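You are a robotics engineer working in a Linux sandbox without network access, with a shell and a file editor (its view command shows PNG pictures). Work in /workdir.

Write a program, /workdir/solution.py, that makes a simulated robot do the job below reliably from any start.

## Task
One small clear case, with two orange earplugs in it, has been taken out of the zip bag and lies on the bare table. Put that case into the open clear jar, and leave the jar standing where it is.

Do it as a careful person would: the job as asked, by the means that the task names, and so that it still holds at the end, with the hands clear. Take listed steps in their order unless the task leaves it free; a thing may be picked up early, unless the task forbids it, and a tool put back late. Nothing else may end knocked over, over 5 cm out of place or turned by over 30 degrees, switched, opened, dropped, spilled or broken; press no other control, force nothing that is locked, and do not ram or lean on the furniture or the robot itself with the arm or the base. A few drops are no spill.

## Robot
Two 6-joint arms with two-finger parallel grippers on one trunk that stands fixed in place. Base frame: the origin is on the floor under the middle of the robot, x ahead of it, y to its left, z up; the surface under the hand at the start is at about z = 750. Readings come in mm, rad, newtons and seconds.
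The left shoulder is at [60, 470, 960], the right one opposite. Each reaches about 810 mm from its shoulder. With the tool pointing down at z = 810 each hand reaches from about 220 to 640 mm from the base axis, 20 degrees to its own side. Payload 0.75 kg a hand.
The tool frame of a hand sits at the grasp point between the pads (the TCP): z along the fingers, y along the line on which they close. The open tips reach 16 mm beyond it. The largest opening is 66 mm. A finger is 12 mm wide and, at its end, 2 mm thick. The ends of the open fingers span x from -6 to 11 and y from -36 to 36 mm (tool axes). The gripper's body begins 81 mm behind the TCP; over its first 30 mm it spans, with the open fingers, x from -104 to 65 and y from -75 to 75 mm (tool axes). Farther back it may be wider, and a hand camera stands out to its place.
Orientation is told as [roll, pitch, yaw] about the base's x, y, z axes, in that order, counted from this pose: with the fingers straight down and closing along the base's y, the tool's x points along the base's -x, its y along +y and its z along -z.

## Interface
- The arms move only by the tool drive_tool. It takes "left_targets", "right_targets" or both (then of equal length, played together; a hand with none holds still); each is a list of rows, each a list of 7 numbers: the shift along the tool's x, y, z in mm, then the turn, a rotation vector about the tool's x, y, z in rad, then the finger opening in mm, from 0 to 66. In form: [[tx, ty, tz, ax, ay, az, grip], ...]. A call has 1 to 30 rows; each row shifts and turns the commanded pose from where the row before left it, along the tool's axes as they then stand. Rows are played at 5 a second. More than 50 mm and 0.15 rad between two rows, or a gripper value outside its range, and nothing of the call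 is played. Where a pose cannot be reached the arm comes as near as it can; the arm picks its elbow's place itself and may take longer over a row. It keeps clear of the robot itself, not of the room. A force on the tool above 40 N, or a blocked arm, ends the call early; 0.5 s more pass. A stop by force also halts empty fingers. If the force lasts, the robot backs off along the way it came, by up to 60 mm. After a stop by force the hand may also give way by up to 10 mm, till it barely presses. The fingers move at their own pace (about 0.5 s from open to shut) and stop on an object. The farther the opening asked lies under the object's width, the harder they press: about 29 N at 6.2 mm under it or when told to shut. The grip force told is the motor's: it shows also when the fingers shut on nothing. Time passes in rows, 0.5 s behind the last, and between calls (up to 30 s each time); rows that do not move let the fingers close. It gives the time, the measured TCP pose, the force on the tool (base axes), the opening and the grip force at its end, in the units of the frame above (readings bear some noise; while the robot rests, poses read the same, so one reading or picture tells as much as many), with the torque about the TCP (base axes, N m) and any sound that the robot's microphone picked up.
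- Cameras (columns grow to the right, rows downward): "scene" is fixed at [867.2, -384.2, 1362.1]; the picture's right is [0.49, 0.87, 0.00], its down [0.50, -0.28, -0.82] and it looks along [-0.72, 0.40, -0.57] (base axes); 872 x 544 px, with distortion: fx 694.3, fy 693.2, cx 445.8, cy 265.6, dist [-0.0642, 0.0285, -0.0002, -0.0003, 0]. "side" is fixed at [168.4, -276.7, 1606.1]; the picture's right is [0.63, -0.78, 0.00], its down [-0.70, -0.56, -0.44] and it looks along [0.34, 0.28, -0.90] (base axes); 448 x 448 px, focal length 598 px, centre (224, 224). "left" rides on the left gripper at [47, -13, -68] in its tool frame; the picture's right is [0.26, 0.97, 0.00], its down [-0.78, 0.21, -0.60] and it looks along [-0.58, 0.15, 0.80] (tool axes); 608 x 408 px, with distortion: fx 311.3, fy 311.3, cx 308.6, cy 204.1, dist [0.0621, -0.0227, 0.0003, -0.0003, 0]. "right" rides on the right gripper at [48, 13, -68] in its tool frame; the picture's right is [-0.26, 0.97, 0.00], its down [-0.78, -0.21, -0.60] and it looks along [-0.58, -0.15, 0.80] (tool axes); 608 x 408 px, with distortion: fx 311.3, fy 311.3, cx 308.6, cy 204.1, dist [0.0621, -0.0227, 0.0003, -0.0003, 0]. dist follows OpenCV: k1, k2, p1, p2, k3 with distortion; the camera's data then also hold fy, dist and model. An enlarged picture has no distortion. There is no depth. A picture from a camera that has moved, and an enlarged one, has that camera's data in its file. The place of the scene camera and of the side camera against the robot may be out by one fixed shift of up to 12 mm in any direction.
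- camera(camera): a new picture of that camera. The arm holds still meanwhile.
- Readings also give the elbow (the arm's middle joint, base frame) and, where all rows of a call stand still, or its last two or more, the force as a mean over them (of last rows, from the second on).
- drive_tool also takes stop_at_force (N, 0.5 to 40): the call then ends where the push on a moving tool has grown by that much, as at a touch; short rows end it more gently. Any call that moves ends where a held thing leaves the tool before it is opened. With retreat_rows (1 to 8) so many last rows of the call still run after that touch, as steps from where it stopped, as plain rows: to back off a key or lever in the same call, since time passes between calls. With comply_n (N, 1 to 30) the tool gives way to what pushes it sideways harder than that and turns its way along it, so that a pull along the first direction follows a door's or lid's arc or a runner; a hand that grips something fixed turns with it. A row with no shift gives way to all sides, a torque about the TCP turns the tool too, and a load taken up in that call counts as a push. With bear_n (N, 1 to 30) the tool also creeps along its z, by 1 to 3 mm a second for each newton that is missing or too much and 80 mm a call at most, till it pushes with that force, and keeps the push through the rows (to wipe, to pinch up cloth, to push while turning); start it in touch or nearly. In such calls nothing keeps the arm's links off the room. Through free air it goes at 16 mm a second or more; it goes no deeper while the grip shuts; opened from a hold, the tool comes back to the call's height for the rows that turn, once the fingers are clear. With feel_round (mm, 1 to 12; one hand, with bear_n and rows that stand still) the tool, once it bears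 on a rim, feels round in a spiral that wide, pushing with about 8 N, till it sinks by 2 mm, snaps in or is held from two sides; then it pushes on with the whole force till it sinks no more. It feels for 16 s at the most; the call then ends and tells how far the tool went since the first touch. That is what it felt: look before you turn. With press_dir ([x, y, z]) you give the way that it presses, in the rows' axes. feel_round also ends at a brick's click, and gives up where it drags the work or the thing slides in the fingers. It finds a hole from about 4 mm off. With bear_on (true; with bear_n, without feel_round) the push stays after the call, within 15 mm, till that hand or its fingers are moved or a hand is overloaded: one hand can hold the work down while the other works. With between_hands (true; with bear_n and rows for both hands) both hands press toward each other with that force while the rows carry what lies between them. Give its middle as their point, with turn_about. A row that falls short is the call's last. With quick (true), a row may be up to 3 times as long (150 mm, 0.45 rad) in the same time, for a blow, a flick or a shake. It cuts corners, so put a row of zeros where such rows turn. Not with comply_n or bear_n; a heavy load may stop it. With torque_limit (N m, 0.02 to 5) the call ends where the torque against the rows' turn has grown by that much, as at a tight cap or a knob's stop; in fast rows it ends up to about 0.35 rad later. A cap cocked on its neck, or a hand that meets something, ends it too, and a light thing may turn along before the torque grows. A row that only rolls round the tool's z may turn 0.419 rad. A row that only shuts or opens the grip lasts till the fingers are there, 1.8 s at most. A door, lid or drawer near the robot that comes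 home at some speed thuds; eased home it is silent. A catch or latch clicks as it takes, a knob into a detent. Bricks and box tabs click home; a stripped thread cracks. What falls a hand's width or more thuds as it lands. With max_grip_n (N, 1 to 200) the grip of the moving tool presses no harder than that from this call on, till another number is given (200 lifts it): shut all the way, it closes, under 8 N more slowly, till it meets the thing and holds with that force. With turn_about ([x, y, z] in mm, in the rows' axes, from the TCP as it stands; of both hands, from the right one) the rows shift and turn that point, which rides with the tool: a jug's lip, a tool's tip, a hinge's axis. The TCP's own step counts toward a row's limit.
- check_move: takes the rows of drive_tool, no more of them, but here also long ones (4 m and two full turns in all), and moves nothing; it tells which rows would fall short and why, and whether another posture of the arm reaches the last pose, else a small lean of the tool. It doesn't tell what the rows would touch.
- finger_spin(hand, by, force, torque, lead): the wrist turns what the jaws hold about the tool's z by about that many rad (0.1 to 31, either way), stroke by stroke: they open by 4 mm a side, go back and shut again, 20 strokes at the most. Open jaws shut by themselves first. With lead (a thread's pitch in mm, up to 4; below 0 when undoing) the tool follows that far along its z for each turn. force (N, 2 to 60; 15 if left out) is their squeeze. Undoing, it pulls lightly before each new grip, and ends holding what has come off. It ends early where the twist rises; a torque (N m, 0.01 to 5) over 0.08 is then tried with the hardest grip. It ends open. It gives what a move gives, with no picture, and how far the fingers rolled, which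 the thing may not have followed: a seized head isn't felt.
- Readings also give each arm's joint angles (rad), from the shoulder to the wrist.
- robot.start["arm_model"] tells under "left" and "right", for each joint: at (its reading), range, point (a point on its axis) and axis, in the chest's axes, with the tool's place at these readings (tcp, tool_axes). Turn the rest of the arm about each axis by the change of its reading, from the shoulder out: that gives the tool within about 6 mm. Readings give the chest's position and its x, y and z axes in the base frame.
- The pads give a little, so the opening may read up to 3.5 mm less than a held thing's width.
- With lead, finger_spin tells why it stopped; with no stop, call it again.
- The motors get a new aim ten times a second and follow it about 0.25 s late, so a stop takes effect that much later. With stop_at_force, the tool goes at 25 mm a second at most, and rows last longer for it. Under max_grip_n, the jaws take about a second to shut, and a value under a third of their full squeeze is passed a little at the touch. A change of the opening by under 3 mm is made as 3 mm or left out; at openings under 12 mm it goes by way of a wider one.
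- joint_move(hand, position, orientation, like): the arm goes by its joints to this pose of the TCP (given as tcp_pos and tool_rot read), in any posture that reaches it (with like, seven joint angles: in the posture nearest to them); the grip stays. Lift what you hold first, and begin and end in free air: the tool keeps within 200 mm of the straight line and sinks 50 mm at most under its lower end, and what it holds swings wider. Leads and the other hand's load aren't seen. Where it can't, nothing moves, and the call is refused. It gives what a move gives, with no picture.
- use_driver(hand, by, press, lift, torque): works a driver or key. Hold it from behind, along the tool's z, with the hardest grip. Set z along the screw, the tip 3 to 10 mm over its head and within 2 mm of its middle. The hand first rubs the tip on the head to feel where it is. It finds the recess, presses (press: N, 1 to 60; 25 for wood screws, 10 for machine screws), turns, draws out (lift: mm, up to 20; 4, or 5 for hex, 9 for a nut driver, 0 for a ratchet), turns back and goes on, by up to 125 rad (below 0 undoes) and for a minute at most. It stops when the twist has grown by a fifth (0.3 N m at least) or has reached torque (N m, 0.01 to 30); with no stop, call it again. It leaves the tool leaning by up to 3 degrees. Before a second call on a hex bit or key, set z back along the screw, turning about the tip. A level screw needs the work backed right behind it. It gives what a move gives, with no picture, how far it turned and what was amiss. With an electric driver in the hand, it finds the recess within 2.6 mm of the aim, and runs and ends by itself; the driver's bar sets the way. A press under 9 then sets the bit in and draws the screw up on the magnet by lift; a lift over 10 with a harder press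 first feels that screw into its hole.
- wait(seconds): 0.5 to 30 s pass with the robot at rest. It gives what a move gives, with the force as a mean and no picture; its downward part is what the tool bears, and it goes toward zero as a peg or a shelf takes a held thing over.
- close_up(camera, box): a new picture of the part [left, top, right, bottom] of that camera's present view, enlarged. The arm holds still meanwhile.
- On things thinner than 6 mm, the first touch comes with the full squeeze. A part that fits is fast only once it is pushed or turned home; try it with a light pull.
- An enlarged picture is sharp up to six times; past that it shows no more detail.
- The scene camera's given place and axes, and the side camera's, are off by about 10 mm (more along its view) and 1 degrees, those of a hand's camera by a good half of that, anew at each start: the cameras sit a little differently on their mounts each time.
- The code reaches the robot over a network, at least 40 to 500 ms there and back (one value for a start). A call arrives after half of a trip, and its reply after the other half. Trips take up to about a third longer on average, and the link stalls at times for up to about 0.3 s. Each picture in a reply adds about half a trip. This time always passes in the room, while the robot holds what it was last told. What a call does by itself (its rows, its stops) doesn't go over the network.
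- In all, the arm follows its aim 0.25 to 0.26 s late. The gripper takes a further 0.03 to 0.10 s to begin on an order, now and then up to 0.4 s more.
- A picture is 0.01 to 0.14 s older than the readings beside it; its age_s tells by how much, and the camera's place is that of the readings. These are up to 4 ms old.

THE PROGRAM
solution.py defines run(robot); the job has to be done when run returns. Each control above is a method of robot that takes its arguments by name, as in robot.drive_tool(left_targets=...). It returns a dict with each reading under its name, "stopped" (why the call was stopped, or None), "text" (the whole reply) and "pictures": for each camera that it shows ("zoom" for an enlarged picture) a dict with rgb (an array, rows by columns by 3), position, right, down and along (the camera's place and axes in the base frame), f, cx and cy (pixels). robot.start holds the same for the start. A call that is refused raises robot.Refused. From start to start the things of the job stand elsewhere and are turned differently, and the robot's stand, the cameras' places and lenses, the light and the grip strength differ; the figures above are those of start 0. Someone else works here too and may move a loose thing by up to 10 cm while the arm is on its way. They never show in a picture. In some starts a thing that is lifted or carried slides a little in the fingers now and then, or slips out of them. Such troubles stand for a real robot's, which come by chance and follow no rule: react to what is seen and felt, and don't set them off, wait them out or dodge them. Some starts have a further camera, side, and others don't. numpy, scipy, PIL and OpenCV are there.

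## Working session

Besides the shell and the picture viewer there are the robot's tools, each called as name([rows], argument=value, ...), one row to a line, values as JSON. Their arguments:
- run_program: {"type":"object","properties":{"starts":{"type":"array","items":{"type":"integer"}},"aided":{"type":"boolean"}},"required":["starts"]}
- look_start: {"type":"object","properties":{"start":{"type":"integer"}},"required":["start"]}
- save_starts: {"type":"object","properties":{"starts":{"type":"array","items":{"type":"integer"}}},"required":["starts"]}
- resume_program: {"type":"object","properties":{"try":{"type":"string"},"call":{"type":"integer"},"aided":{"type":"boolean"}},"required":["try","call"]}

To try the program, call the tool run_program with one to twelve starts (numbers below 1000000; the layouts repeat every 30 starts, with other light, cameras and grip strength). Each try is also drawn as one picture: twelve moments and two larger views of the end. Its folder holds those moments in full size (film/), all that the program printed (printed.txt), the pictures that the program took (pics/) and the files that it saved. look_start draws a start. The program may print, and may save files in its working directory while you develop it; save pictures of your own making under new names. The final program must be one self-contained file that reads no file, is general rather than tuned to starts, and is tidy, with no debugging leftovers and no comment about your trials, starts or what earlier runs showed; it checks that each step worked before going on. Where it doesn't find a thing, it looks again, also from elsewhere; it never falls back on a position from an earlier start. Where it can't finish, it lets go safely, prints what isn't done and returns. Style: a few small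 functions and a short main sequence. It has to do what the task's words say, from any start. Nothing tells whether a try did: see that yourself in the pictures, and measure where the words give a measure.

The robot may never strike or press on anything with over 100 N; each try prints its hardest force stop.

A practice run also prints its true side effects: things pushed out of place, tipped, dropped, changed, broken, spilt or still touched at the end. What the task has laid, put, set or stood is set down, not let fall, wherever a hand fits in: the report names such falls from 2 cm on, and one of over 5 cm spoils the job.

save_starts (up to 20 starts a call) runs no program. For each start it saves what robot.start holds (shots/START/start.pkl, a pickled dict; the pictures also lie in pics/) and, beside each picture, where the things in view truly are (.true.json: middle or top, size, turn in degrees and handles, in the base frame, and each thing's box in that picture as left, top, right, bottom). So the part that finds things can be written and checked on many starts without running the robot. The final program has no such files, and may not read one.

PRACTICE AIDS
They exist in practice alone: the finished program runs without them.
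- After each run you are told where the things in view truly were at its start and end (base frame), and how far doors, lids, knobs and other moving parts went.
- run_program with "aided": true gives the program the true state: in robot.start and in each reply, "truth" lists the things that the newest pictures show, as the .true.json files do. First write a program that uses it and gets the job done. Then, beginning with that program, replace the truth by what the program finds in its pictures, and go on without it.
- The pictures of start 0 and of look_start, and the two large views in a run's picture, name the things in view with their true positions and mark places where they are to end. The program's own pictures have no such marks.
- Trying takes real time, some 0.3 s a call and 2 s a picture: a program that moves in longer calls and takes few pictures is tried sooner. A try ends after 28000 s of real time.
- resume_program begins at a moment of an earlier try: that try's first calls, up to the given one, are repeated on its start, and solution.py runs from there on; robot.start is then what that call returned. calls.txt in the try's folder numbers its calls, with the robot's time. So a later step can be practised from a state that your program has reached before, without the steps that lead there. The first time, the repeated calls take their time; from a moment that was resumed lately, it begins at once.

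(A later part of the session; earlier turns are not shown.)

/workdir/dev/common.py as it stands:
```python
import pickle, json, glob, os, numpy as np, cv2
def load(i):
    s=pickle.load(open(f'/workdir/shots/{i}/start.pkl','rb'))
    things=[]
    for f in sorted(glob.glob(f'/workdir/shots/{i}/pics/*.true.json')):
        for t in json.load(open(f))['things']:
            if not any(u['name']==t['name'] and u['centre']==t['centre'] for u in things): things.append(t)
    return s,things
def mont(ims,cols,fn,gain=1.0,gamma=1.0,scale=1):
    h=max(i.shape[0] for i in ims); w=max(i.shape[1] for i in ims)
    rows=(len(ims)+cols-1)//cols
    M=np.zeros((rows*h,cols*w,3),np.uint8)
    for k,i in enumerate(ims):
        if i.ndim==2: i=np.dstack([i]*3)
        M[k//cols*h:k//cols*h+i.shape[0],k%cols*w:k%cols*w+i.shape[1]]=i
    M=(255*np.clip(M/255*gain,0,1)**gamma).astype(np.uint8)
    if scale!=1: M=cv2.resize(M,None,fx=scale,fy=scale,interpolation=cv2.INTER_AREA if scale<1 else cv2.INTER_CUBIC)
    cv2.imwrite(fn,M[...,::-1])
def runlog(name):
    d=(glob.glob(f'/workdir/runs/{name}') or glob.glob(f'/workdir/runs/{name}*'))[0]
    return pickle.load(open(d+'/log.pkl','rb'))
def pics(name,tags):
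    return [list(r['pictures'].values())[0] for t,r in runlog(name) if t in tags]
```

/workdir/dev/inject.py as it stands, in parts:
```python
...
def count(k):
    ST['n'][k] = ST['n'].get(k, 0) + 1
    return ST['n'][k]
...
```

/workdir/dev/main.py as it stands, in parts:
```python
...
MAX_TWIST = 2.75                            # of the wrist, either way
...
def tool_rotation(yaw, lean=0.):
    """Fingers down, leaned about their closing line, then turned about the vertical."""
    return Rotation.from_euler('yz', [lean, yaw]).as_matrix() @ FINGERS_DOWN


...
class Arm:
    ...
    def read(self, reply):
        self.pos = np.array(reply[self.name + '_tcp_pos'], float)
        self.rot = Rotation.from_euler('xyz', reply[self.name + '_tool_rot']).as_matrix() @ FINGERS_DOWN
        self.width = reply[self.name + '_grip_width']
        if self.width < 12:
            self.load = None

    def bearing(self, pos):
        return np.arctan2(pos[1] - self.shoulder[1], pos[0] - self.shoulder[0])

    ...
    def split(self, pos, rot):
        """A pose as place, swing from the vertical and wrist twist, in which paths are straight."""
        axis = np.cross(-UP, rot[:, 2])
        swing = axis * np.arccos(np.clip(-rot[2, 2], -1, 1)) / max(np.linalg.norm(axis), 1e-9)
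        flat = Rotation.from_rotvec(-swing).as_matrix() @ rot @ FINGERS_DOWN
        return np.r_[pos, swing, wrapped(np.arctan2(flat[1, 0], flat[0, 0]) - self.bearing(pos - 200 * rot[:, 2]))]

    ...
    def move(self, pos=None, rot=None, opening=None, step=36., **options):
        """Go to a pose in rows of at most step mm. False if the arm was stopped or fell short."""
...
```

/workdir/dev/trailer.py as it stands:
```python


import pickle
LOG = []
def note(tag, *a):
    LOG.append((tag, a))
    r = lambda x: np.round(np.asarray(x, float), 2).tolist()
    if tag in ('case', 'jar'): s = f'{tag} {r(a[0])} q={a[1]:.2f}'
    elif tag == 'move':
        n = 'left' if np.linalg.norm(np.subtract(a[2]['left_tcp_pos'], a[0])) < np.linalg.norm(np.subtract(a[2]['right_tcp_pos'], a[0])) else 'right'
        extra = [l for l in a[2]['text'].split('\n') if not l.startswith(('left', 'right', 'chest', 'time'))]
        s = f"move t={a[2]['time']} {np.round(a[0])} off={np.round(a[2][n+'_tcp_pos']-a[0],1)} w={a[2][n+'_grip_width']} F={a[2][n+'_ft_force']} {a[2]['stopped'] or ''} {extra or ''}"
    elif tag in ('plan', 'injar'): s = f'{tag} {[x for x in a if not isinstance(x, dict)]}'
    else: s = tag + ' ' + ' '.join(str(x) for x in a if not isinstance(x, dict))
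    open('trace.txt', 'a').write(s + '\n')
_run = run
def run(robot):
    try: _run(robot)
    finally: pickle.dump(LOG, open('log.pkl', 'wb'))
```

View /workdir/dev/m.png

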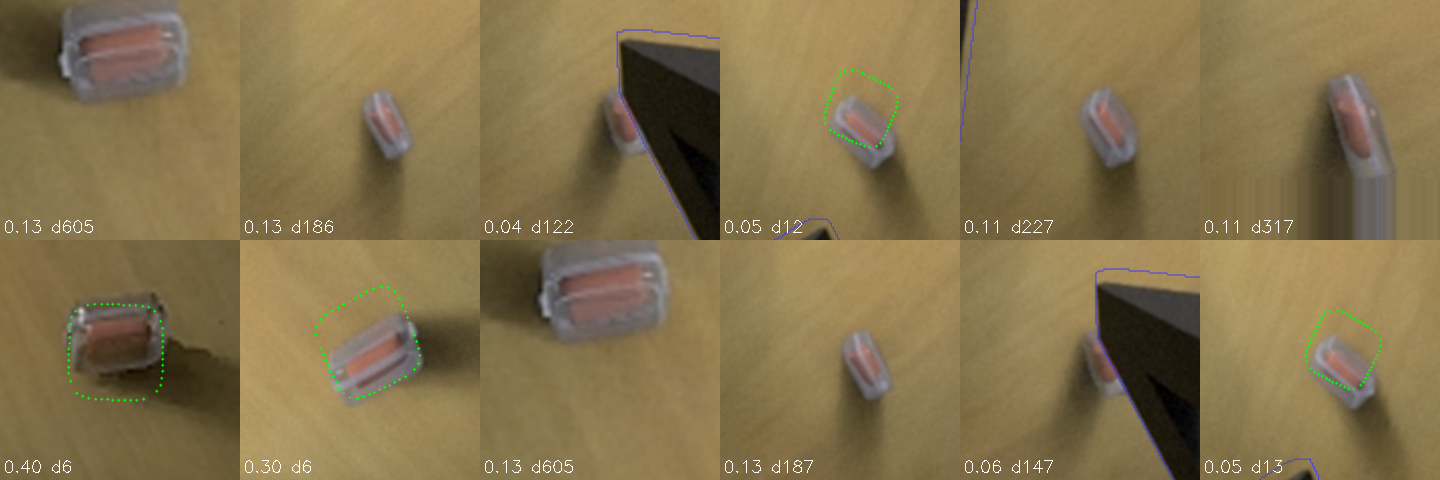

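```bash
cd /workdir/dev && cat build.sh && cat main.py
```

```text
#!/bin/sh
cd /workdir/dev
if [ "$1" = final ]; then grep -v '# DBG$' main.py > ../solution.py; else cat main.py trailer.py > ../solution.py; fi
"""Put the loose earplug case into the open jar.

The fixed cameras give rough places. The hand camera, set against the fingers that it sees,
guides the last of each approach. Lengths are in mm, angles in rad.
"""
from itertools import chain

import cv2
import numpy as np
from scipy.ndimage import map_coordinates, maximum_filter
from scipy.spatial.transform import Rotation

TABLE = 750.
CASE_Z, RIM_Z = TABLE + 8, TABLE + 100      # heights of the case's middle and of the jar's rim
UP = np.array([0., 0., 1.])
FINGERS_DOWN = np.diag([-1., 1., -1.])
TIPS = np.array([0., 0., 16.])              # middle of the fingertips in the tool's axes
MAX_TWIST = 2.75                            # of the wrist, either way
MAX_STRETCH = 575.                          # shoulder to wrist; a straighter arm moves jerkily
MAX_LAG = 10.                               # the arm stays farther above its aim only when it bears
SAG = 36.                                   # it ends up to this far too low unless it arrives going down
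OPEN, GRIP_N = 58., 20.

# Shapes as rings of (half width, height): the case's about its middle, the jar's from its rim.
CASE_WALL, CASE_SEAMS = ((16, -8), (17.8, 2), (15.8, 10)), ((17, 3), (15.2, 9.2))
JAR_WALL = ((40, -98), (44, -87), (48, -70), (49.8, -50), (49.5, -37), (45, -24), (36, 0))
JAR_MOUTH, JAR_NECK, JAR_FOOT = ((34.7, -6), (34.7, -15)), (36.8, -14.5), (36.5, -99)
CIRCLE = np.exp(2j * np.pi * np.arange(48) / 48)
SQUARE = CIRCLE / (abs(CIRCLE.real) ** 5 + abs(CIRCLE.imag) ** 5) ** .2

# Weights on log(R, G, B): clear plastic is greyer than the wood, the plugs are redder.
GREY, RED, NOT_FINGER = (-.5, -.5, 1), (1, -1, 0), (1, 0, -.6)


# ---------------------------------------------------------------- pictures

def grid(*axes):
    return np.stack(np.meshgrid(*axes, indexing='ij'), -1).reshape(-1, len(axes))


def project(view, points):
    d = points - view['position']
    depth = np.maximum(d @ view['along'], 1.)
    x, y = d @ view['right'] / depth, d @ view['down'] / depth
    k1, k2 = view.get('dist', (0, 0))[:2]
    r2 = np.minimum(x * x + y * y, 2.)
    k = 1 + k1 * r2 + k2 * r2 * r2
    return np.stack([view['cx'] + view['f'] * x * k, view['cy'] + view.get('fy', view['f']) * y * k], -1)


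def pixels_per_mm(view, point):
    return view['f'] / max((point - view['position']) @ view['along'], 50.)


def sight_line(view, point):
    """The step along the line of sight that goes 1 mm down."""
    ray = point - view['position']
    return ray / -ray[2]


def tint(view, weights, blur):
    """One colour feature of the picture; NaN where the hand or its load is in the way."""
    image = np.log(view['rgb'].astype(np.float32) + 12) @ np.float32(weights)
    return np.where(view.get('hidden', False), np.nan, cv2.GaussianBlur(image, (0, 0), max(blur, .7)))


def sample(image, uv):
    return map_coordinates(image, [uv[..., 1], uv[..., 0]], order=1, cval=np.nan)


def seen_mean(values):
    return np.nansum(values, -1, keepdims=True) / np.isfinite(values).sum(-1, keepdims=True).clip(1)


def vote(contrast, full):
    """Mean evidence along a contour, from -1 to 1; unseen points abstain."""
    return np.nan_to_num(np.tanh(contrast / full)).mean(-1)


def normals(uv):
    along = np.gradient(uv, axis=-2)
    return along[..., ::-1] * [-1, 1] / (np.linalg.norm(along, axis=-1, keepdims=True) + 1e-9)


def outline(rings, side=1):
    """The outer (side 1) or inner (side -1) outline of a stack of projected rings, and its normals."""
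    rings = np.stack(rings)
    out = side * normals(rings[len(rings) // 2])
    return np.take_along_axis(rings, (rings * out).sum(-1).argmax(0)[None, ..., None], 0)[0], out


def drop(image, uv, out, gap):
    """How far the image falls across a contour, along its normals."""
    return sample(image, uv - gap * out) - sample(image, uv + gap * out)


def ridge(image, uv, gap):
    """How far the image stands higher on a contour than on both sides of it."""
    out = gap * normals(uv)
    outer, inner = sample(image, uv + out), sample(image, uv - out)
    return sample(image, uv) - (outer + inner) / 2 - .15 * abs(outer - inner)


def climb(score, best, spans):
    """Raise the score by drawing ever closer about the best poses so far."""
    random, spread = np.random.default_rng(0), spans.T @ spans
    for _ in range(12):
        tries = random.multivariate_normal(best, spread, 200)
        top = tries[np.argsort(-score(tries))[:20]]
        best, spread = top.mean(0), .8 * (top - best).T @ (top - best) / len(top) + .2 * spread
    return score(best[None])[0], best


def best_fit(rough, fine, tries, spans, count):
    """Rank the tries by the rough score, refine a few unlike ones, and give (score, pose) of the best."""
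    scores = np.concatenate([rough(part) for part in np.array_split(tries, len(tries) // 2000 + 1)])
    fits = []
    for _ in range(count):
        pose = tries[scores.argmax()]
        scores[np.linalg.norm((tries - pose) @ np.linalg.inv(spans), axis=1) < 3.5] = -np.inf
        fits.append(climb(fine, pose, spans))
    return max(fits, key=lambda fit: fit[0])


# ---------------------------------------------------------------- the hand in its own camera

def finger_edges(width, side, back):
    """A finger's four long edges in the tool's axes, at these distances back from its tip."""
    near, far = 4.9 + .2 * back, -4.9 - .356 * back
    inner, outer = width / 2 + .094 * back, width / 2 + 2 + np.minimum(.445 * back, 23)
    return np.array([np.c_[x, side * y, TIPS[2] - back]
                     for x, y in ((near, outer), (near, inner), (far, inner), (far, outer))])


def fit_mount(view, pos, rot, width):
    """(Score, how far the hand camera sits from its given place in the tool's axes), from the fingers."""
    lines = []
    for side in (-1, 1):
        edges = finger_edges(width, side, np.linspace(0, 30, 8))
        end = np.linspace(edges[1, 0], edges[2, 0], 10)[1:-1]
        lines += [line[::side] for line in (edges[0, ::-1], end, edges[2])]

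    def scorer(blur):
        image = tint(view, NOT_FINGER, blur)

        def score(shifts):
            uv = project(view, (np.array(lines) - shifts[:, None, None]) @ rot.T + pos)
            return vote(-drop(image, uv, normals(uv), 1.5 * blur), .3).mean(-1)
        return score

    axes = np.array([view['right'], view['down'], 2 * view['along']]) @ rot
    return best_fit(scorer(4), scorer(1.5), grid(*[np.linspace(-15, 15, 21)] * 3) @ axes, axes, 1)


def shadow_of(view, solids):
    """The pixels that these convex solids cover."""
    mask = np.zeros(view['rgb'].shape[:2], np.uint8)
    for corners in solids:
        uv = project(view, np.linspace(corners[None], corners[:, None], 6).reshape(-1, 3))
        cv2.fillConvexPoly(mask, cv2.convexHull(np.clip(uv, -3000, 3000).astype(np.int32)), 1)
    return cv2.dilate(mask, np.ones((7, 7))) > 0


# ---------------------------------------------------------------- finding the case and the jar

def case_points(poses, flat, height):
    """Points of the case (complex x + iy, height) for poses of x, y, z, yaw."""
    xy = poses[:, :1] + 1j * poses[:, 1:2] + np.exp(1j * poses[:, 3:4]) * flat
    return np.stack(np.broadcast_arrays(xy.real, xy.imag, poses[:, 2:3] + height), -1)


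def case_scorer(view, scale):
    """Scores how much it looks like a clear square on the table with two orange plugs along its x."""
    grey, red = tint(view, GREY, .3 * scale), tint(view, RED, .7 * scale)
    length, gap = np.linspace(-7, 7, 5), max(1.2, .7 * scale)

    def score(poses):
        def pixels(flat, height):
            return project(view, case_points(poses, flat, height))

        uv, out = outline([pixels(half * SQUARE, z) for half, z in CASE_WALL])
        edge = drop(grey, uv, out, gap)
        seams = sum(vote(ridge(grey, pixels(half * SQUARE, z), 2 * gap), .15) for half, z in CASE_SEAMS)
        shape = .3 * vote(edge, .08) + .3 * vote(edge, .4) + .2 * seams
        plugs, between = pixels(np.r_[length + 5.6j, length - 5.6j], 0), pixels(np.r_[length, length], 0)
        redder = sample(red, plugs) - seen_mean(sample(red, uv + 4 * gap * out))
        less_grey = seen_mean(sample(grey, uv - gap * out)) - sample(grey, plugs)
        orange = vote(np.minimum(redder, less_grey), .2)
        pair = vote(sample(red, plugs) - sample(red, between), .2)
        return shape.clip(0) ** .75 * orange.clip(0) ** .25 + .1 * pair - ((poses[:, 2] - CASE_Z - 3) / 50) ** 2
    return score


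def red_spots(view, near, radius):
    """The few reddest case-sized spots on the table within radius of near."""
    steps = np.arange(-radius, radius + 1, 4.)
    spots = near + grid(steps, steps, [0])
    red = tint(view, RED, 2 * pixels_per_mm(view, near))
    top = np.nan_to_num(sample(red, project(view, spots)), nan=np.nanmedian(red)).reshape(len(steps), -1)
    blob = cv2.GaussianBlur(top, (0, 0), 2) - cv2.GaussianBlur(top, (0, 0), 6)
    peaks = np.flatnonzero((blob == maximum_filter(blob, 7)) & (blob > .02))
    return spots[peaks[np.argsort(-blob.flat[peaks])][:6]]


def find_case(view, near, radius):
    """The case's x, y, z and yaw within radius of near, or None."""
    fits, shifts = [], np.arange(-8, 9, 2.)
    for spot in [near[:3], *red_spots(view, near[:3], radius)]:
        scale, axes = pixels_per_mm(view, spot), np.eye(4)
        axes[2, :3] = sight_line(view, spot)
        tries = np.r_[spot, 0] + grid(shifts, shifts, [-8, 0, 8], np.arange(18) * np.pi / 18) @ axes
        fits.append(best_fit(case_scorer(view, 1.8 * scale), case_scorer(view, scale),
                             tries, axes * np.c_[[1.5, 1.5, 4, .12]], 3))
    quality, pose = max(fits, key=lambda fit: fit[0])
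    note('case', pose.copy(), quality, view)  # DBG
    return pose if quality > .33 else None


def jar_ring(view, poses, radius, height):
    """Pixels of a ring of the jar for poses of its rim's x, y, z and its axis's two slopes."""
    flat, slope = radius * CIRCLE, poses[:, 3:4] + 1j * poses[:, 4:5]
    xy = poses[:, :1] + 1j * poses[:, 1:2] + flat + slope * height
    return project(view, np.stack([xy.real, xy.imag, poses[:, 2:3] + height - (flat * slope.conj()).real], -1))


def jar_scorer(view, scale):
    """Scores how much the jar's mouth, wall, neck and foot show."""
    grey, gap = tint(view, GREY, .55 * scale), max(1.2, 1.2 * scale)
    weights = np.array([.35, .25, .15, .25])

    def score(poses):
        contrasts = np.array([
            drop(grey, *outline([jar_ring(view, poses, *ring) for ring in JAR_MOUTH], -1), gap) / .3,
            drop(grey, *outline([jar_ring(view, poses, *ring) for ring in JAR_WALL]), gap) / .1,
            ridge(grey, jar_ring(view, poses, *JAR_NECK), 2.5 * gap) / .25,
            ridge(grey, jar_ring(view, poses, *JAR_FOOT), 1.7 * gap) / .12])
        seen = weights @ np.isfinite(contrasts).mean(-1)
        unlikely = 2 * (poses[:, 3:] ** 2).sum(1) + ((poses[:, 2] - RIM_Z) / 80) ** 2
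        return weights @ vote(contrasts, 1) / (.6 * seen + .4) - unlikely
    return score


def find_jar(view, near, radius):
    """The middle of the jar's rim within radius of near, or None."""
    scale, axes = pixels_per_mm(view, near), np.eye(5)
    axes[2, :3] = sight_line(view, near)
    steps = np.arange(-radius, radius + 1, 3. if scale > 1 else 4.)
    tries = np.r_[near, 0, 0] + grid(steps, steps, np.arange(-14, 15, 7.) if scale > 1 else [0]) @ axes[:3]
    size = np.array(view['rgb'].shape[1::-1])
    tries = tries[(abs(project(view, tries[:, :3]) - size / 2) < size / 2).all(1)]
    if not len(tries):
        return None
    quality, pose = best_fit(jar_scorer(view, 2.2 * scale), jar_scorer(view, scale),
                             tries, axes * np.c_[[2, 2, 5, .05, .05]], 5)
    note('jar', pose.copy(), quality, view)  # DBG
    least = .2 + radius / 2000 if scale > 1 else .42      # a wide search turns up better false fits
    return pose[:3] if quality > least else None


# ---------------------------------------------------------------- the arm

def tool_rotation(yaw, lean=0.):
    """Fingers down, leaned about their closing line, then turned about the vertical."""
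    return Rotation.from_euler('yz', [lean, yaw]).as_matrix() @ FINGERS_DOWN


def wrapped(angle, period=2 * np.pi):
    return (angle + period / 2) % period - period / 2


def apart(a, b):
    """The level distance of two places."""
    return np.hypot(a[0] - b[0], a[1] - b[1])


class Arm:
    """One arm, with where it is (pos, rot) and where it was told to be (aim_pos, aim_rot)."""

    def __init__(self, robot, name):
        self.robot, self.name, self.sign = robot, name, 1 if name == 'left' else -1
        self.shoulder = np.add(robot.start['arm_model'][name]['point'][1], robot.start['chest position'])
        self.mount = (-1, np.zeros(3))      # the best fit_mount so far
        self.load = None                    # corners of what it grips, in the tool's axes
        self.taken_at = None                # the pose in which it gripped that
        self.read(robot.start)
        self.aim_pos, self.aim_rot, self.opening = self.pos, self.rot, OPEN

    def read(self, reply):
        self.pos = np.array(reply[self.name + '_tcp_pos'], float)
        self.rot = Rotation.from_euler('xyz', reply[self.name + '_tool_rot']).as_matrix() @ FINGERS_DOWN
        self.width = reply[self.name + '_grip_width']
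        if self.width < 12:
            self.load = None

    def bearing(self, pos):
        return np.arctan2(pos[1] - self.shoulder[1], pos[0] - self.shoulder[0])

    def stretch(self, pos, rot):
        return np.linalg.norm(pos - 200 * rot[:, 2] - self.shoulder)

    def split(self, pos, rot):
        """A pose as place, swing from the vertical and wrist twist, in which paths are straight."""
        axis = np.cross(-UP, rot[:, 2])
        swing = axis * np.arccos(np.clip(-rot[2, 2], -1, 1)) / max(np.linalg.norm(axis), 1e-9)
        flat = Rotation.from_rotvec(-swing).as_matrix() @ rot @ FINGERS_DOWN
        return np.r_[pos, swing, wrapped(np.arctan2(flat[1, 0], flat[0, 0]) - self.bearing(pos - 200 * rot[:, 2]))]

    def join(self, parts):
        pos, swing = parts[:3], Rotation.from_rotvec(parts[3:6]).as_matrix()
        return pos, swing @ tool_rotation(parts[6] + self.bearing(pos + 200 * swing[:, 2]))

    def rows(self, pos, rot, count):
        """So many rows from the aim to this pose."""
        way = np.linspace(self.split(self.aim_pos, self.aim_rot), self.split(pos, rot), count + 1)
        poses = [self.join(parts) for parts in way]
        return np.array([np.r_[rot0.T @ (pos1 - pos0), Rotation.from_matrix(rot0.T @ rot1).as_rotvec(), self.opening]
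                         for (pos0, rot0), (pos1, rot1) in zip(poses, poses[1:])])

    def move(self, pos=None, rot=None, opening=None, step=36., **options):
        """Go to a pose in rows of at most step mm. False if the arm was stopped or fell short."""
        pos, rot = self.aim_pos if pos is None else pos, self.aim_rot if rot is None else rot
        self.opening = self.opening if opening is None else opening
        turn = 20 * np.linalg.norm(self.rows(pos, rot, 20)[:, 3:6], axis=1).max()
        rows = self.rows(pos, rot, int(np.linalg.norm(pos - self.aim_pos) / step + turn / .14) + 1)
        self.aim_pos, self.aim_rot = pos, rot
        for k in range(0, len(rows), 30):
            reply = self.robot.drive_tool(**{self.name + '_targets': rows[k:k + 30].tolist()}, **options)
            self.read(reply)
            note('move', self.aim_pos, self.aim_rot, reply)  # DBG
            if reply['stopped'] or 'out of reach' in reply['text']:
                self.aim_pos, self.aim_rot = self.pos, self.rot
                return False
        return True

    def without_lag(self, pos):
        """The aim that makes up for how far the soft arm stands off its aim."""
        return pos - (self.pos - self.aim_pos).clip(-MAX_LAG, MAX_LAG)

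    def settle(self, pos, rot):
        """Go to a pose by way of one a little back along the fingers, so as to arrive going down."""
        aim = self.without_lag(pos)
        return self.move(aim - SAG * rot[:, 2], rot, step=14) and self.move(aim, step=7)

    def sink(self, height):
        """Straight down to this height, in steps told short, as the arm may go nearly twice as far."""
        while self.pos[2] > height + 3:
            step = max(.6 * (self.pos[2] - height), 5)
            if self.pos[2] - self.aim_pos[2] > MAX_LAG + 6 or not self.move(self.aim_pos - step * UP, step=5):
                return False
        return True

    def lower(self, pos, rot):
        """Creep down to a pose, and ease off where the tips bear on something. False if left too high."""
        for _ in range(3):
            if not self.move(self.without_lag(pos), rot, step=4) or np.linalg.norm(pos - self.pos) < 3.5:
                break
            if self.pos[2] - self.aim_pos[2] > MAX_LAG + 2:
                self.move(np.r_[self.aim_pos[:2], self.pos[2] - 4])
                break
        return self.pos[2] - pos[2] < 8

    def rise(self):
        """Straight up, till the whole hand is well above the jar."""
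        missing = RIM_Z + 60 - self.pos[2]
        return missing < 5 or self.move(self.aim_pos + (missing + 15) * UP, step=15)

    def park(self):
        self.rise()
        self.move(np.array([300, 380 * self.sign, 1080.]), tool_rotation(0))

    def let_go(self, opening=OPEN):
        self.load = None
        self.move(opening=opening)

    def holds(self):
        return self.load is not None

    def held(self):
        """The load's corners from the TCP, in the base's axes."""
        return self.load @ self.rot.T

    def look(self):
        """A hand camera picture, its place set right and the fingers and their load masked."""
        view = dict(self.robot.camera(camera=self.name)['pictures'][self.name])
        if self.width > OPEN - 3:
            self.mount = max(self.mount, fit_mount(view, self.pos, self.rot, self.width), key=lambda fit: fit[0])
        view['position'] = view['position'] + self.rot @ self.mount[1]
        solids = [finger_edges(self.width, side, np.array([0, 52.])).reshape(-1, 3) for side in (-1, 1)]
        solids += [self.load] if self.holds() else []
        view['hidden'] = shadow_of(view, [solid @ self.rot.T + self.pos for solid in solids])
        view['tool'] = (self.pos, self.rot, self.mount)  # DBG
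        return view


# ---------------------------------------------------------------- planning

def hand_points():
    """Points on the fingers, and on the rail and the housings, in the tool's axes."""
    fingers = [finger_edges(OPEN, side, np.arange(0, 80, 8.)).reshape(-1, 3) for side in (-1, 1)]
    plates = [grid(np.linspace(*xs, 4), np.linspace(-y, y, 7), [z])
              for xs, y, z in (((-26, 26), 75, -81), ((35, 65), 25, -62), ((-118, -30), 25, -81))]
    return np.vstack(fingers), np.vstack(plates)


def jar_gap(points, jar):
    """The least distance of these points from the jar, below 0 inside it."""
    radii, heights = np.transpose(JAR_WALL)
    above = points[:, 2] - RIM_Z
    beside = apart(points.T, jar) - np.interp(above, heights, radii)
    return np.where(above > 0, np.hypot(beside.clip(0), above), beside).min()


def grasp_point(case, rot):
    """The TCP's place with the tips just above the table, either side of the case."""
    return case[:3] + (TABLE + 4 + 5 * abs(rot[2, 0]) - CASE_Z) * UP - rot @ TIPS


def plan_grasp(arm, case, jar):
    """The tool rotation that takes the case by two sides, within reach and clear of the jar.

    It prefers the sides without hinge or latch, and keeps the camera from facing the light ahead.
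    """
    fingers, body = hand_points()

    def rotation(quarter, skew, lean):
        return tool_rotation(case[3] + quarter * np.pi / 2 + skew, lean)

    def cost(choice):
        (quarter, skew, lean), rot = choice, rotation(*choice)
        pos = grasp_point(np.r_[case[:2], CASE_Z], rot)
        twist, stretch = abs(arm.split(pos, rot)[6]), arm.stretch(pos + 30 * UP, rot)
        hand, bulk = np.vstack([fingers, body]) @ rot.T + pos, body @ rot.T + pos
        gap = jar_gap(np.vstack([hand - back * rot[:, 2] for back in (0, 25, 50, 75)]), jar)
        headroom = (bulk[:, 2] - np.where(bulk[:, 0] < 220, TABLE + 70, TABLE)).min()
        limits = 1000 * (twist > MAX_TWIST or stretch > MAX_STRETCH + 25 or headroom < 22) + 15 * max(0, 15 - gap)
        margins = 2 * max(0, 40 - gap) + max(0, 55 - headroom) + 2 * max(0, stretch - MAX_STRETCH + 10)
        glare = 100 * max(0, rot[0] @ [-.58, .15 * arm.sign, .8] - .3)
        return limits + margins + glare + 20 * abs(lean) + 300 * skew ** 2 + 15 * (quarter % 2) - 2 * twist

    choice = min(grid(range(4), np.linspace(-.4, .4, 5), np.radians(np.arange(-40, 41, 5))), key=cost)
    note('plan', f'{choice[0]:.0f}s{choice[1]:.1f}', round(np.degrees(choice[2])), round(cost(choice)))  # DBG
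    return rotation(*choice)


def plan_view(arm, point, offset):
    """A pose from which the point lies at offset in the tool's axes, and which reaches over it too.

    The hand leans no more than it must, with its camera on the far side, where that looks down.
    """
    twist = np.copysign(MAX_TWIST, arm.split(arm.aim_pos, arm.aim_rot)[6])
    for lean in np.radians(np.arange(51)):
        rot = tool_rotation(arm.bearing(point) + twist, lean)
        pos = point - rot @ offset
        if arm.stretch(point + 70 * UP, rot) < MAX_STRETCH and arm.stretch(pos, rot) < MAX_STRETCH + 10:
            break
    return pos, rot


# ---------------------------------------------------------------- the job

def fixed_views(robot):
    """A new picture from each fixed camera in turn."""
    for name in ('side', 'scene'):
        if name in robot.start['pictures']:
            yield robot.camera(camera=name)['pictures'][name]


def spot(view, find, height):
    """Where a fixed camera shows a thing that is at this height, or None."""
    found = find(view, np.array([500, 0, height]), 400)
    if found is not None:
        found[:3] += (found[2] - height) * sight_line(view, found[:3])
    return found


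def sightings(arm, find, height):
    """Places where a thing shows: in the fixed cameras, then in the hand camera over the table."""
    def sweep():
        for x, y in ((520, 100), (400, 100), (400, 280), (520, 280), (600, 100), (480, -60)):
            middle = np.array([x, arm.sign * y, height])
            arm.move(*plan_view(arm, middle, [-15, 40 * arm.sign, RIM_Z + 160 - height]))
            yield find(arm.look(), middle, 160)

    finds = chain((spot(view, find, height) for view in fixed_views(arm.robot)), sweep())
    return (found for found in finds if found is not None)


def jar_beside(robot, case, jar):
    """The jar's present place, from its offset to the case in one picture, where the camera's error cancels."""
    for view in fixed_views(robot):
        seen_jar = spot(view, find_jar, RIM_Z)
        seen_case = None if seen_jar is None else spot(view, find_case, CASE_Z)
        if seen_case is not None:
            return seen_jar + np.r_[(case - seen_case)[:2], 0]
    return jar


def hover(arm, case, jar):
    """Go well above the case and measure it. Gives it and the grasp's rotation, or None."""
    rot = plan_grasp(arm, case, jar)
    for _ in range(4):
        arm.move(grasp_point(case, rot) - rot @ [-15, 0, 160], rot, OPEN)
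        told, case = case, find_case(arm.look(), case, 140)
        if case is None:
            return None
        jar = jar_beside(arm.robot, case, jar)
        tried, rot = rot, plan_grasp(arm, case, jar)
        if apart(case, told) < 45 and Rotation.from_matrix(tried.T @ rot).magnitude() < .5:
            break
    return case, rot


def pick(arm, case, rot):
    """Close in on the case with a look at each step, grip it and lift it."""
    for back in (70, 28, 28, 28, 28):
        if not arm.settle(grasp_point(case, rot) - back * rot[:, 2], rot):
            return False
        told, case = case, find_case(arm.look(), case, 40)
        if case is None or apart(case, told) > 20:
            return False
        rot = Rotation.from_rotvec(wrapped(case[3] - told[3], np.pi / 2) * UP).as_matrix() @ rot
        if back < 30 and np.hypot(*((grasp_point(case, rot) - arm.pos) @ rot)[:2]) < 7:
            break
    if not arm.lower(grasp_point(case, rot), rot):
        return False
    note('low', arm.look())  # DBG
    if not (arm.move(opening=0, max_grip_n=GRIP_N) and 30 < arm.width < 44):
        return False
    corners = case_points(case[None], np.tile(18.5 * SQUARE[::3], 2), np.repeat([-8, 10], 16))[0]
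    arm.load = (corners - arm.pos) @ arm.rot - (case[:3] - arm.pos) @ arm.rot * [0, 1, 0]
    arm.taken_at = arm.pos, rot
    note('held', arm.look())  # DBG
    arm.move(arm.aim_pos - 50 * rot[:, 2], step=8)
    arm.rise()
    return arm.holds()


def sight_jar(arm, jar):
    """From beside it, where the hand camera sees all of it, measure where the jar is."""
    for _ in range(4):
        arm.move(*plan_view(arm, jar, [8, 85 * arm.sign, 100]))
        told, jar = jar, find_jar(arm.look(), jar, 120) if arm.holds() else None
        if jar is None or apart(jar, told) < 25:
            break
        jar[2] = RIM_Z
    return jar


def centre(arm, jar):
    """Bring the case over the jar's mouth, clear of the rim, with a look at each step. Gives the jar, or None."""
    for aside in [(20, 45 * arm.sign, 25)] + 5 * [(0, 0, 0)]:
        height = max(jar[2], RIM_Z) + 12 - arm.held()[:, 2].min()
        goal = np.r_[(jar - arm.held().mean(0))[:2], height] - arm.rot @ aside
        above = np.r_[arm.without_lag(goal)[:2], goal[2] + SAG]
        if not (arm.move(above, step=12) and arm.sink(goal[2]) and arm.holds()):
            break
        jar = find_jar(arm.look(), jar, 24)
        if jar is None or apart(jar, arm.pos + arm.held().mean(0)) < 5:
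            return jar
    return None


def put(arm, jar):
    """Lower the case straight into the mouth, as deep as the fingers fit, and let go if the jar is still there."""
    if not (arm.sink(max(jar[2], RIM_Z) + 14) and arm.holds()):
        return False
    jar = find_jar(arm.look(), jar, 24)
    if jar is None or apart(jar, arm.pos + arm.held().mean(0)) > 10:
        return False
    arm.let_go(arm.width + 7)
    arm.move(opening=25)
    return arm.move(arm.aim_pos + 60 * UP - 20 * arm.rot[:, 2], step=10)


def lies_in_jar(arm, jar):
    """Whether, from above the jar, orange shows on its floor."""
    arm.let_go()
    view = arm.look()
    jar = find_jar(view, jar, 24)
    if jar is None:
        return False
    floor = np.r_[jar[:2], CASE_Z] + grid(*[np.arange(-32, 33, 4.)] * 2, [0])
    red = tint(view, RED, 2 * pixels_per_mm(view, floor[0]))
    inside = sample(red, project(view, floor[apart(floor.T, jar) <= 32])) - np.nanmedian(red)
    note('injar', round(float((inside > .08).sum())), np.nanpercentile(inside, [20, 50, 95]).round(2).tolist(), view)  # DBG
    return (inside > .08).sum() >= 4


def fetch(arm, jar):
    """Get the case into the hand. True also where it turns out to lie in the jar."""
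    for case in sightings(arm, find_case, CASE_Z):
        if apart(case, jar) < 40:
            return True
        grasp = hover(arm, case, jar)
        if grasp is not None and pick(arm, *grasp):
            return True
        arm.let_go()
        arm.park()
    return False


def deliver(arm, known):
    """Put the held case into the jar, looking for the jar anew where it is not found."""
    for jar in chain([known], sightings(arm, find_jar, RIM_Z)):
        jar = sight_jar(arm, jar)
        jar = None if jar is None else centre(arm, jar)
        if jar is not None and put(arm, jar):
            return lies_in_jar(arm, jar)
        arm.rise()
        if not arm.holds():
            break
    return False


def set_back(arm):
    """Lay a case that is still held where it was taken."""
    pos, rot = arm.taken_at
    arm.move(pos - 160 * rot[:, 2], rot)
    arm.move(pos - 20 * rot[:, 2], step=12)
    arm.lower(pos, rot)
    arm.let_go()


def run(robot):
    Arm(robot, 'left').park()
    arm, done = Arm(robot, 'right'), False
    for _ in range(4):
        arm.park()
        jar = next(sightings(arm, find_jar, RIM_Z), None)
        if jar is not None and (arm.holds() or fetch(arm, jar)):
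            done = not arm.holds() or deliver(arm, jar)
        if done:
            break
    if arm.holds():
        set_back(arm)
    arm.park()
    print('The case is in the jar.' if done else 'Not done: the case is not in the jar.')
```

```bash
cd /workdir/dev && cat trailer.py inject2.py summ.py show.py; ls ../runs | tail -20
```

```text
import pickle
LOG = []
def note(tag, *a):
    LOG.append((tag, a))
    r = lambda x: np.round(np.asarray(x, float), 2).tolist()
    if tag in ('case', 'jar'): s = f'{tag} {r(a[0])} q={a[1]:.2f}'
    elif tag == 'move':
        n = 'left' if np.linalg.norm(np.subtract(a[2]['left_tcp_pos'], a[0])) < np.linalg.norm(np.subtract(a[2]['right_tcp_pos'], a[0])) else 'right'
        extra = [l for l in a[2]['text'].split('\n') if not l.startswith(('left', 'right', 'chest', 'time'))]
        s = f"move t={a[2]['time']} {np.round(a[0])} off={np.round(a[2][n+'_tcp_pos']-a[0],1)} w={a[2][n+'_grip_width']} F={a[2][n+'_ft_force']} {a[2]['stopped'] or ''} {extra or ''}"
    elif tag in ('plan', 'injar'): s = f'{tag} {[x for x in a if not isinstance(x, dict)]}'
    else: s = tag + ' ' + ' '.join(str(x) for x in a if not isinstance(x, dict))
    open('trace.txt', 'a').write(s + '\n')
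_run = run
def run(robot):
    try: _run(robot)
    finally: pickle.dump(LOG, open('log.pkl', 'wb'))


# practice only: lose the case at awkward places, to run the recovery
_look, _run2, _pick = Arm.look, run, pick
ST = dict(mode=None, n=0, used=False)
def look(self):
    if self.holds() and self.pos[2] > 860 and not ST['used'] and ST['mode'][0] == 'drop':
        ST['n'] += 1
        if ST['n'] == ST['mode'][1]:
            ST['used'] = True
            self.move(self.aim_pos + self.rot @ ST['mode'][2] + 8 * UP, step=10)
            self.move(opening=50); self.move(opening=0)
            note('DROPPED')
    return _look(self)
Arm.look = look
def pick(arm, case, rot):
    if ST['mode'][0] != 'edge' or ST['used']: return _pick(arm, case, rot)
    ST['used'] = True
    yaw = min((case[3] + k * np.pi / 2 for k in range(4)), key=lambda y: abs(wrapped(y - arm.bearing(case))))
    rot = tool_rotation(yaw, np.radians(-42))
    arm.move(grasp_point(case, rot) - rot @ [-15, 0, 160], rot, OPEN)
    case = find_case(arm.look(), case, 140)
    _pick(arm, case, rot)
    rot = tool_rotation(yaw, np.radians(40))
    spot_ = np.r_[case[:2], 768.] + rot @ [0, 0, -11]
    arm.move(spot_ + 100 * UP, rot); arm.move(spot_ + 30 * UP, step=10); arm.lower(spot_, rot)
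    arm.move(opening=40); arm.let_go()
    note('DROPPED')
    arm.move(arm.aim_pos - 70 * rot[:, 2], step=8)
    return False
def run(robot):
    c = min((t for t in robot.start['truth'] if t['name'] == 'earplug case'), key=lambda t: t['centre'][0])['centre']
    ST['mode'] = MODES[min(MODES, key=lambda k: apart(k, c))]
    print('mode', ST['mode'])
    _run2(robot)
MODES = {(421, -247): ('drop', 2, [0, 0, 0]), (402, -210): ('drop', 2, [10, 8, 0]), (459, -280): ('edge',), (450, -207): ('drop', 2, [0, -8, 0]),
         (385, -249): ('edge',), (426, -251): ('drop', 2, [25, -5, 0]), (456, -276): ('drop', 1, [0, 0, 0]), (530, -188): ('drop', 2, [0, -5, 0]), (537, -151): ('drop', 1, [0, 0, 0])}
import sys
from common import *
for run in sys.argv[1:]:
  for d in sorted(glob.glob(f'/workdir/runs/{run}*')):
    L=runlog(os.path.basename(d));s=os.path.basename(d)[9:]+':';last=None
    for t,a in L:
        if t in('case','jar'):
            hand='hidden' in a[2];s+=f" {t[0].upper() if hand else t[0]}{a[1]*100:.0f}"
            if hand: s+=f"/{a[0][2]-(758 if t=='case' else 850):.0f}"
        elif t=='plan' and a!=last: s+=f' [q{a[0]} {a[1]} c{a[2]}]';last=a
        elif t=='move':
            r=a[2]
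            if r['stopped']: s+=' STOP('+r['stopped'][:70]+')'
            if 'out of reach' in r['text']: s+=' REACH'
            m=a
        elif t=='low': s+=f" low{m[2]['right_tcp_pos'][2]:.0f}+{m[2]['right_tcp_pos'][2]-m[0][2]:.0f}"
        elif t=='held': s+=f" w{m[2]['right_grip_width']}"
        elif t=='injar': s+=f' in{a[0]}'
    print(s)
import sys
from common import *
import main as M
def draw(v,pts,k=1,g=.8):
    im=cv2.resize((255*(v['rgb']/255)**g).astype(np.uint8),None,fx=k,fy=k,interpolation=cv2.INTER_CUBIC)
    if 'hidden' in v:
        h=cv2.resize(v['hidden'].astype(np.uint8),None,fx=k,fy=k)
        c,_=cv2.findContours(h,cv2.RETR_LIST,cv2.CHAIN_APPROX_NONE);cv2.drawContours(im,c,-1,(60,60,255),1)
    for u in pts.reshape(-1,2):
        if np.isfinite(u).all() and abs(u).max()<5000: cv2.circle(im,(int((u[0]+.5)*k),int((u[1]+.5)*k)),1,(0,255,0),-1)
    return im
def overlay(tag,p,v):
    if tag=='case': return M.outline([M.project(v,M.case_points(p[None],h*M.SQUARE,z)) for h,z in M.CASE_WALL])[0]
    if tag=='jar': return np.vstack([M.outline([M.jar_ring(v,p[None],*r) for r in M.JAR_MOUTH],-1)[0],M.jar_ring(v,p[None],*M.JAR_FOOT),M.outline([M.jar_ring(v,p[None],*r) for r in M.JAR_WALL])[0]])
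    return np.zeros((0,2))
def frames(run,tags=None):
    out=[]
    for n,(tag,a) in enumerate(runlog(run)):
        vs=[x for x in a if isinstance(x,dict) and 'hidden' in x]
        if not vs or (tags and tag not in tags): continue
        v=vs[0];im=draw(v,overlay(tag,a[0],v))[:310,40:520].copy()
        cv2.putText(im,f'{run[-6:]} {n} {tag}'+(f' {a[1]:.2f} z{a[0][2]:.0f}' if tag in('case','jar') else ''),(5,300),0,.55,(255,255,255),1)
        out.append(im)
    return out
if __name__=='__main__':
    tags=sys.argv[1].split(',') if sys.argv[1]!='all' else None
    mont([im for r in sys.argv[2:] for im in frames(r,tags)],4,'m.png')
014_start5158
014_start5189
014_start700222
014_start900243
015_start6009
015_start6042
015_start6076
015_start6114
015_start6125
015_start6176
015_start6209
015_start6220
016_start1
016_start19
016_start2
016_start29
016_start3
016_start34
016_start6
016_start7
```

```bash
cd /workdir/dev && cp main.py main_v3.py && python - <<'E'
s=open('main.py').read()
def rep(a,b,n=1):
    global s
    assert s.count(a)==n,(a,s.count(a))
    s=s.replace(a,b)
rep("""        self.load = None                    # corners of what it grips, in the tool's axes
        self.taken_at = None                # the pose in which it gripped that
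""","""        self.holds = False
        self.load = None                    # corners of what it gripped last, in the tool's axes
        self.taken_at = None                # the pose in which it gripped that
""")
rep("""        if self.width < 12:
            self.load = None
""","""        self.holds = self.holds and self.width > 12
""")
rep("""        self.load = None
        self.move(opening=opening)

    def holds(self):
        return self.load is not None
""","""        self.holds = False
        self.move(opening=opening)
""")
rep("    arm.taken_at = arm.pos, rot\n","    arm.holds, arm.taken_at = True, (arm.pos, rot)\n")
s=s.replace('.holds()','.holds')
rep("""    twist = np.copysign(MAX_TWIST, arm.split(arm.aim_pos, arm.aim_rot)[6])
    for lean in np.radians(np.arange(51)):
        rot = tool_rotation(arm.bearing(point) + twist, lean)
""","""    for lean in np.radians(np.arange(51)):
        rot = tool_rotation(arm.bearing(point) - arm.sign * MAX_TWIST, lean)
""")
open('main.py','w').write(s)
for f in ('inject.py','inject2.py'):
    t=open(f).read().replace('.holds()','.holds'); open(f,'w').write(t)
E
grep -n "holds" main.py; cat common.py; python summ.py 013 014 015 | cut -c1-260
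```

```text
283:        self.holds = False
293:        self.holds = self.holds and self.width > 12
372:        self.holds = False
386:        solids += [self.load] if self.holds else []
527:    arm.holds, arm.taken_at = True, (arm.pos, rot)
531:    return arm.holds
538:        told, jar = jar, find_jar(arm.look(), jar, 120) if arm.holds else None
551:        if not (arm.move(above, step=12) and arm.sink(goal[2]) and arm.holds):
561:    if not (arm.sink(max(jar[2], RIM_Z) + 14) and arm.holds):
606:        if not arm.holds:
626:        if jar is not None and (arm.holds or fetch(arm, jar)):
627:            done = not arm.holds or deliver(arm, jar)
630:    if arm.holds:
import pickle, json, glob, os, numpy as np, cv2
def load(i):
    s=pickle.load(open(f'/workdir/shots/{i}/start.pkl','rb'))
    things=[]
    for f in sorted(glob.glob(f'/workdir/shots/{i}/pics/*.true.json')):
        for t in json.load(open(f))['things']:
            if not any(u['name']==t['name'] and u['centre']==t['centre'] for u in things): things.append(t)
    return s,things
def mont(ims,cols,fn,gain=1.0,gamma=1.0,scale=1):
    h=max(i.shape[0] for i in ims); w=max(i.shape[1] for i in ims)
    rows=(len(ims)+cols-1)//cols
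    M=np.zeros((rows*h,cols*w,3),np.uint8)
    for k,i in enumerate(ims):
        if i.ndim==2: i=np.dstack([i]*3)
        M[k//cols*h:k//cols*h+i.shape[0],k%cols*w:k%cols*w+i.shape[1]]=i
    M=(255*np.clip(M/255*gain,0,1)**gamma).astype(np.uint8)
    if scale!=1: M=cv2.resize(M,None,fx=scale,fy=scale,interpolation=cv2.INTER_AREA if scale<1 else cv2.INTER_CUBIC)
    cv2.imwrite(fn,M[...,::-1])
def runlog(name):
    d=(glob.glob(f'/workdir/runs/{name}') or glob.glob(f'/workdir/runs/{name}*'))[0]
    return pickle.load(open(d+'/log.pkl','rb'))
def pics(name,tags):
    return [list(r['pictures'].values())[0] for t,r in runlog(name) if t in tags]
4009: j42 c81 [q2s0.0 0 c-5] C85/5 j42 j60 c82 C88/3 C89/2 low773+6 w34.3 J65/1 J38/-2 J37/-10 J47/-4 J67/-3 in33
4024: j58 c82 [q2s0.0 15 c0] C78/7 j59 c68 [q2s0.2 0 c11] C81/3 C83/1 C84/2 low771+6 w34.5 J58/10 J38/7 J34/9 J45/4 J71/4 in33
4049: j49 c77 [q2s0.4 15 c32] C78/6 j49 c77 C83/4 C88/3 low774+2 w40.1 J60/-1 J39/-2 J44/-5 J49/-6 J67/-2 in32
4065: j68 c80 [q1s0.0 5 c11] C76/8 j68 c17 j58 c76 C83/4 C88/2 low772+2 w36.1 J63/-10 J29/-5 J30/-3 J48/-6 J66/-8 in28
4108: j48 c78 [q0s0.0 0 c-5] C83/6 j40 j56 c85 C87/5 C91/3 low771+4 w34.4 J56/-7 J33/-1 J40/-0 J50/-4 J73/-5 in31
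4139: j51 c83 [q2s0.4 15 c32] C80/6 j51 c48 C83/5 C88/4 low775+4 w40.5 J63/-0 J38/-1 J47/-1 J51/-1 J69/0 in25
4159: j55 c82 [q2s0.0 0 c-5] C81/6 j54 c77 C87/4 C89/3 low772+5 w34.4 J63/1 J39/-5 J39/-5 J46/-5 J68/-5 in29
4170: j58 c78 [q2s0.0 0 c-5] C83/7 j58 c78 [q2s0.0 0 c-4] C86/3 C88/2 C89/2 low772+7 w34.3 J42/-20 J55/-21 J50/-12 J53/-4 J55/-5 J76/-5 in30
500201: j55 c82 [q2s0.0 10 c-2] C81/5 j42 j56 c76 C84/3 C88/1 low771+4 w34.5 J62/-6 J57/-7 J38/-0 J47/-3 J76/-3 in30
5029: j58 c81 [q2s0.0 0 c-5] C80/5 j59 c41 C84/4 C88/3 low772+4 w34.5 J63/-1 J48/-2 J39/-2 J45/-6 J70/-4 in42
5084: j61 c83 [q2s0.0 5 c-3] C79/6 j61 c82 C85/4 C91/1 low770+2 w34.4 J67/-8 J62/-7 J54/-1 J59/-4 J80/-4 in32
5115: j65 c83 [q1s0.0 5 c11] C78/6 j65 c84 C83/4 C88/2 low772+2 w36.1 J66/-10 J54/-10 J35/-1 J50/-5 J69/-6 in29
5158: j51 c82 [q0s0.0 0 c-5] C80/7 j50 c49 [q2s0.0 0 c-5] C86/5 C90/2 low771+4 w34.3 J63/-8 J55/-7 J39/-3 J48/-4 J75/-5 in29
5189: j53 c81 [q2s-0.4 15 c32] C82/5 j54 c69 [q2s0.4 15 c32] C81/4 j54 c81 C81/5 C89/4 low773+1 w40.2 J63/-0 J49/-0 J43/0 J50/-3 J45/-2 J42/-1 J68/-1 in31
700222: j43 c82 [q2s0.0 0 c-5] C83/7 j43 c66 [q0s0.0 0 c-4] C85/4 j43 c58 C86/2 C90/1 low771+4 w34.7 STOP(stopped in row 5 (right hand): the held thing left the tool; the comma) c83 C85/4 j43 c56 [q0s0.0 0 c-5] C85/3 C81/3 low772+4 w34.7 J57/-11 J49/-10 J45/-2
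900243: j58 c81 [q2s0.0 0 c-5] C83/5 j58 c52 C87/4 C91/2 low772+7 w34.3 J62/-5 J62/-6 J57/0 J64/-1 J80/-2 in32
6009: j53 c81 [q1s0.0 25 c30] C75/13 j53 c82 C79/10 C85/8 low779+3 w36.0 J68/-2 J61/-3 J52/2 J61/2 J71/2 in30
6042: j52 c83 [q0s0.2 20 c20] C81/7 j52 c32 j59 c76 [q0s0.0 20 c14] C83/6 C86/4 low774+7 w34.5 J67/-7 STOP(stopped in row 1 (right hand): the held thing left the tool; the comma) j52 c77 [q2s0.0 25 c25] C76/2 j52 c77 [q1s0.0 25 c39] C76/-1 C80/-2 low768+6 w35.
6076: j57 c83 [q1s0.0 20 c21] C84/6 j58 c84 C86/5 C90/3 low774+5 w36.1 J66/-4 J65/-4 J56/0 J58/-0 J72/-1 in32
6114: j59 c77 [q1s0.0 30 c44] C77/7 j59 c65 [q1s0.0 25 c46] C83/5 C88/3 low774+4 w36.0 J58/-5 J52/-5 J46/2 J54/0 J79/-0 in32
6125: j58 c77 [q3s0.0 20 c19] C82/2 j58 c77 C82/1 C86/0 low771+7 w36.1 J64/-8 J66/-6 J65/-6 J57/-2 J62/-3 J75/-2 in31
6176: j51 c81 [q2s0.0 20 c3] C84/2 j52 c81 [q2s0.0 20 c4] C85/2 C86/0 low772+3 w34.5 J65/-8 J62/-7 J51/-1 J60/-2 J81/-3 in34
6209: j60 c91 [q3s-0.2 20 c31] C83/6 j60 c91 [q3s-0.2 20 c34] C84/5 C89/4 low777+7 w36.3 J67/-0 J53/1 J38/2 J50/-2 J64/-0 in31
6220: j52 c79 [q2s0.0 10 c0] C80/3 j51 c80 [q3s0.0 10 c15] C83/1 C89/0 low770+4 w36.1 J59/-10 J51/-9 J47/-2 J51/-4 J75/-3 in32
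```

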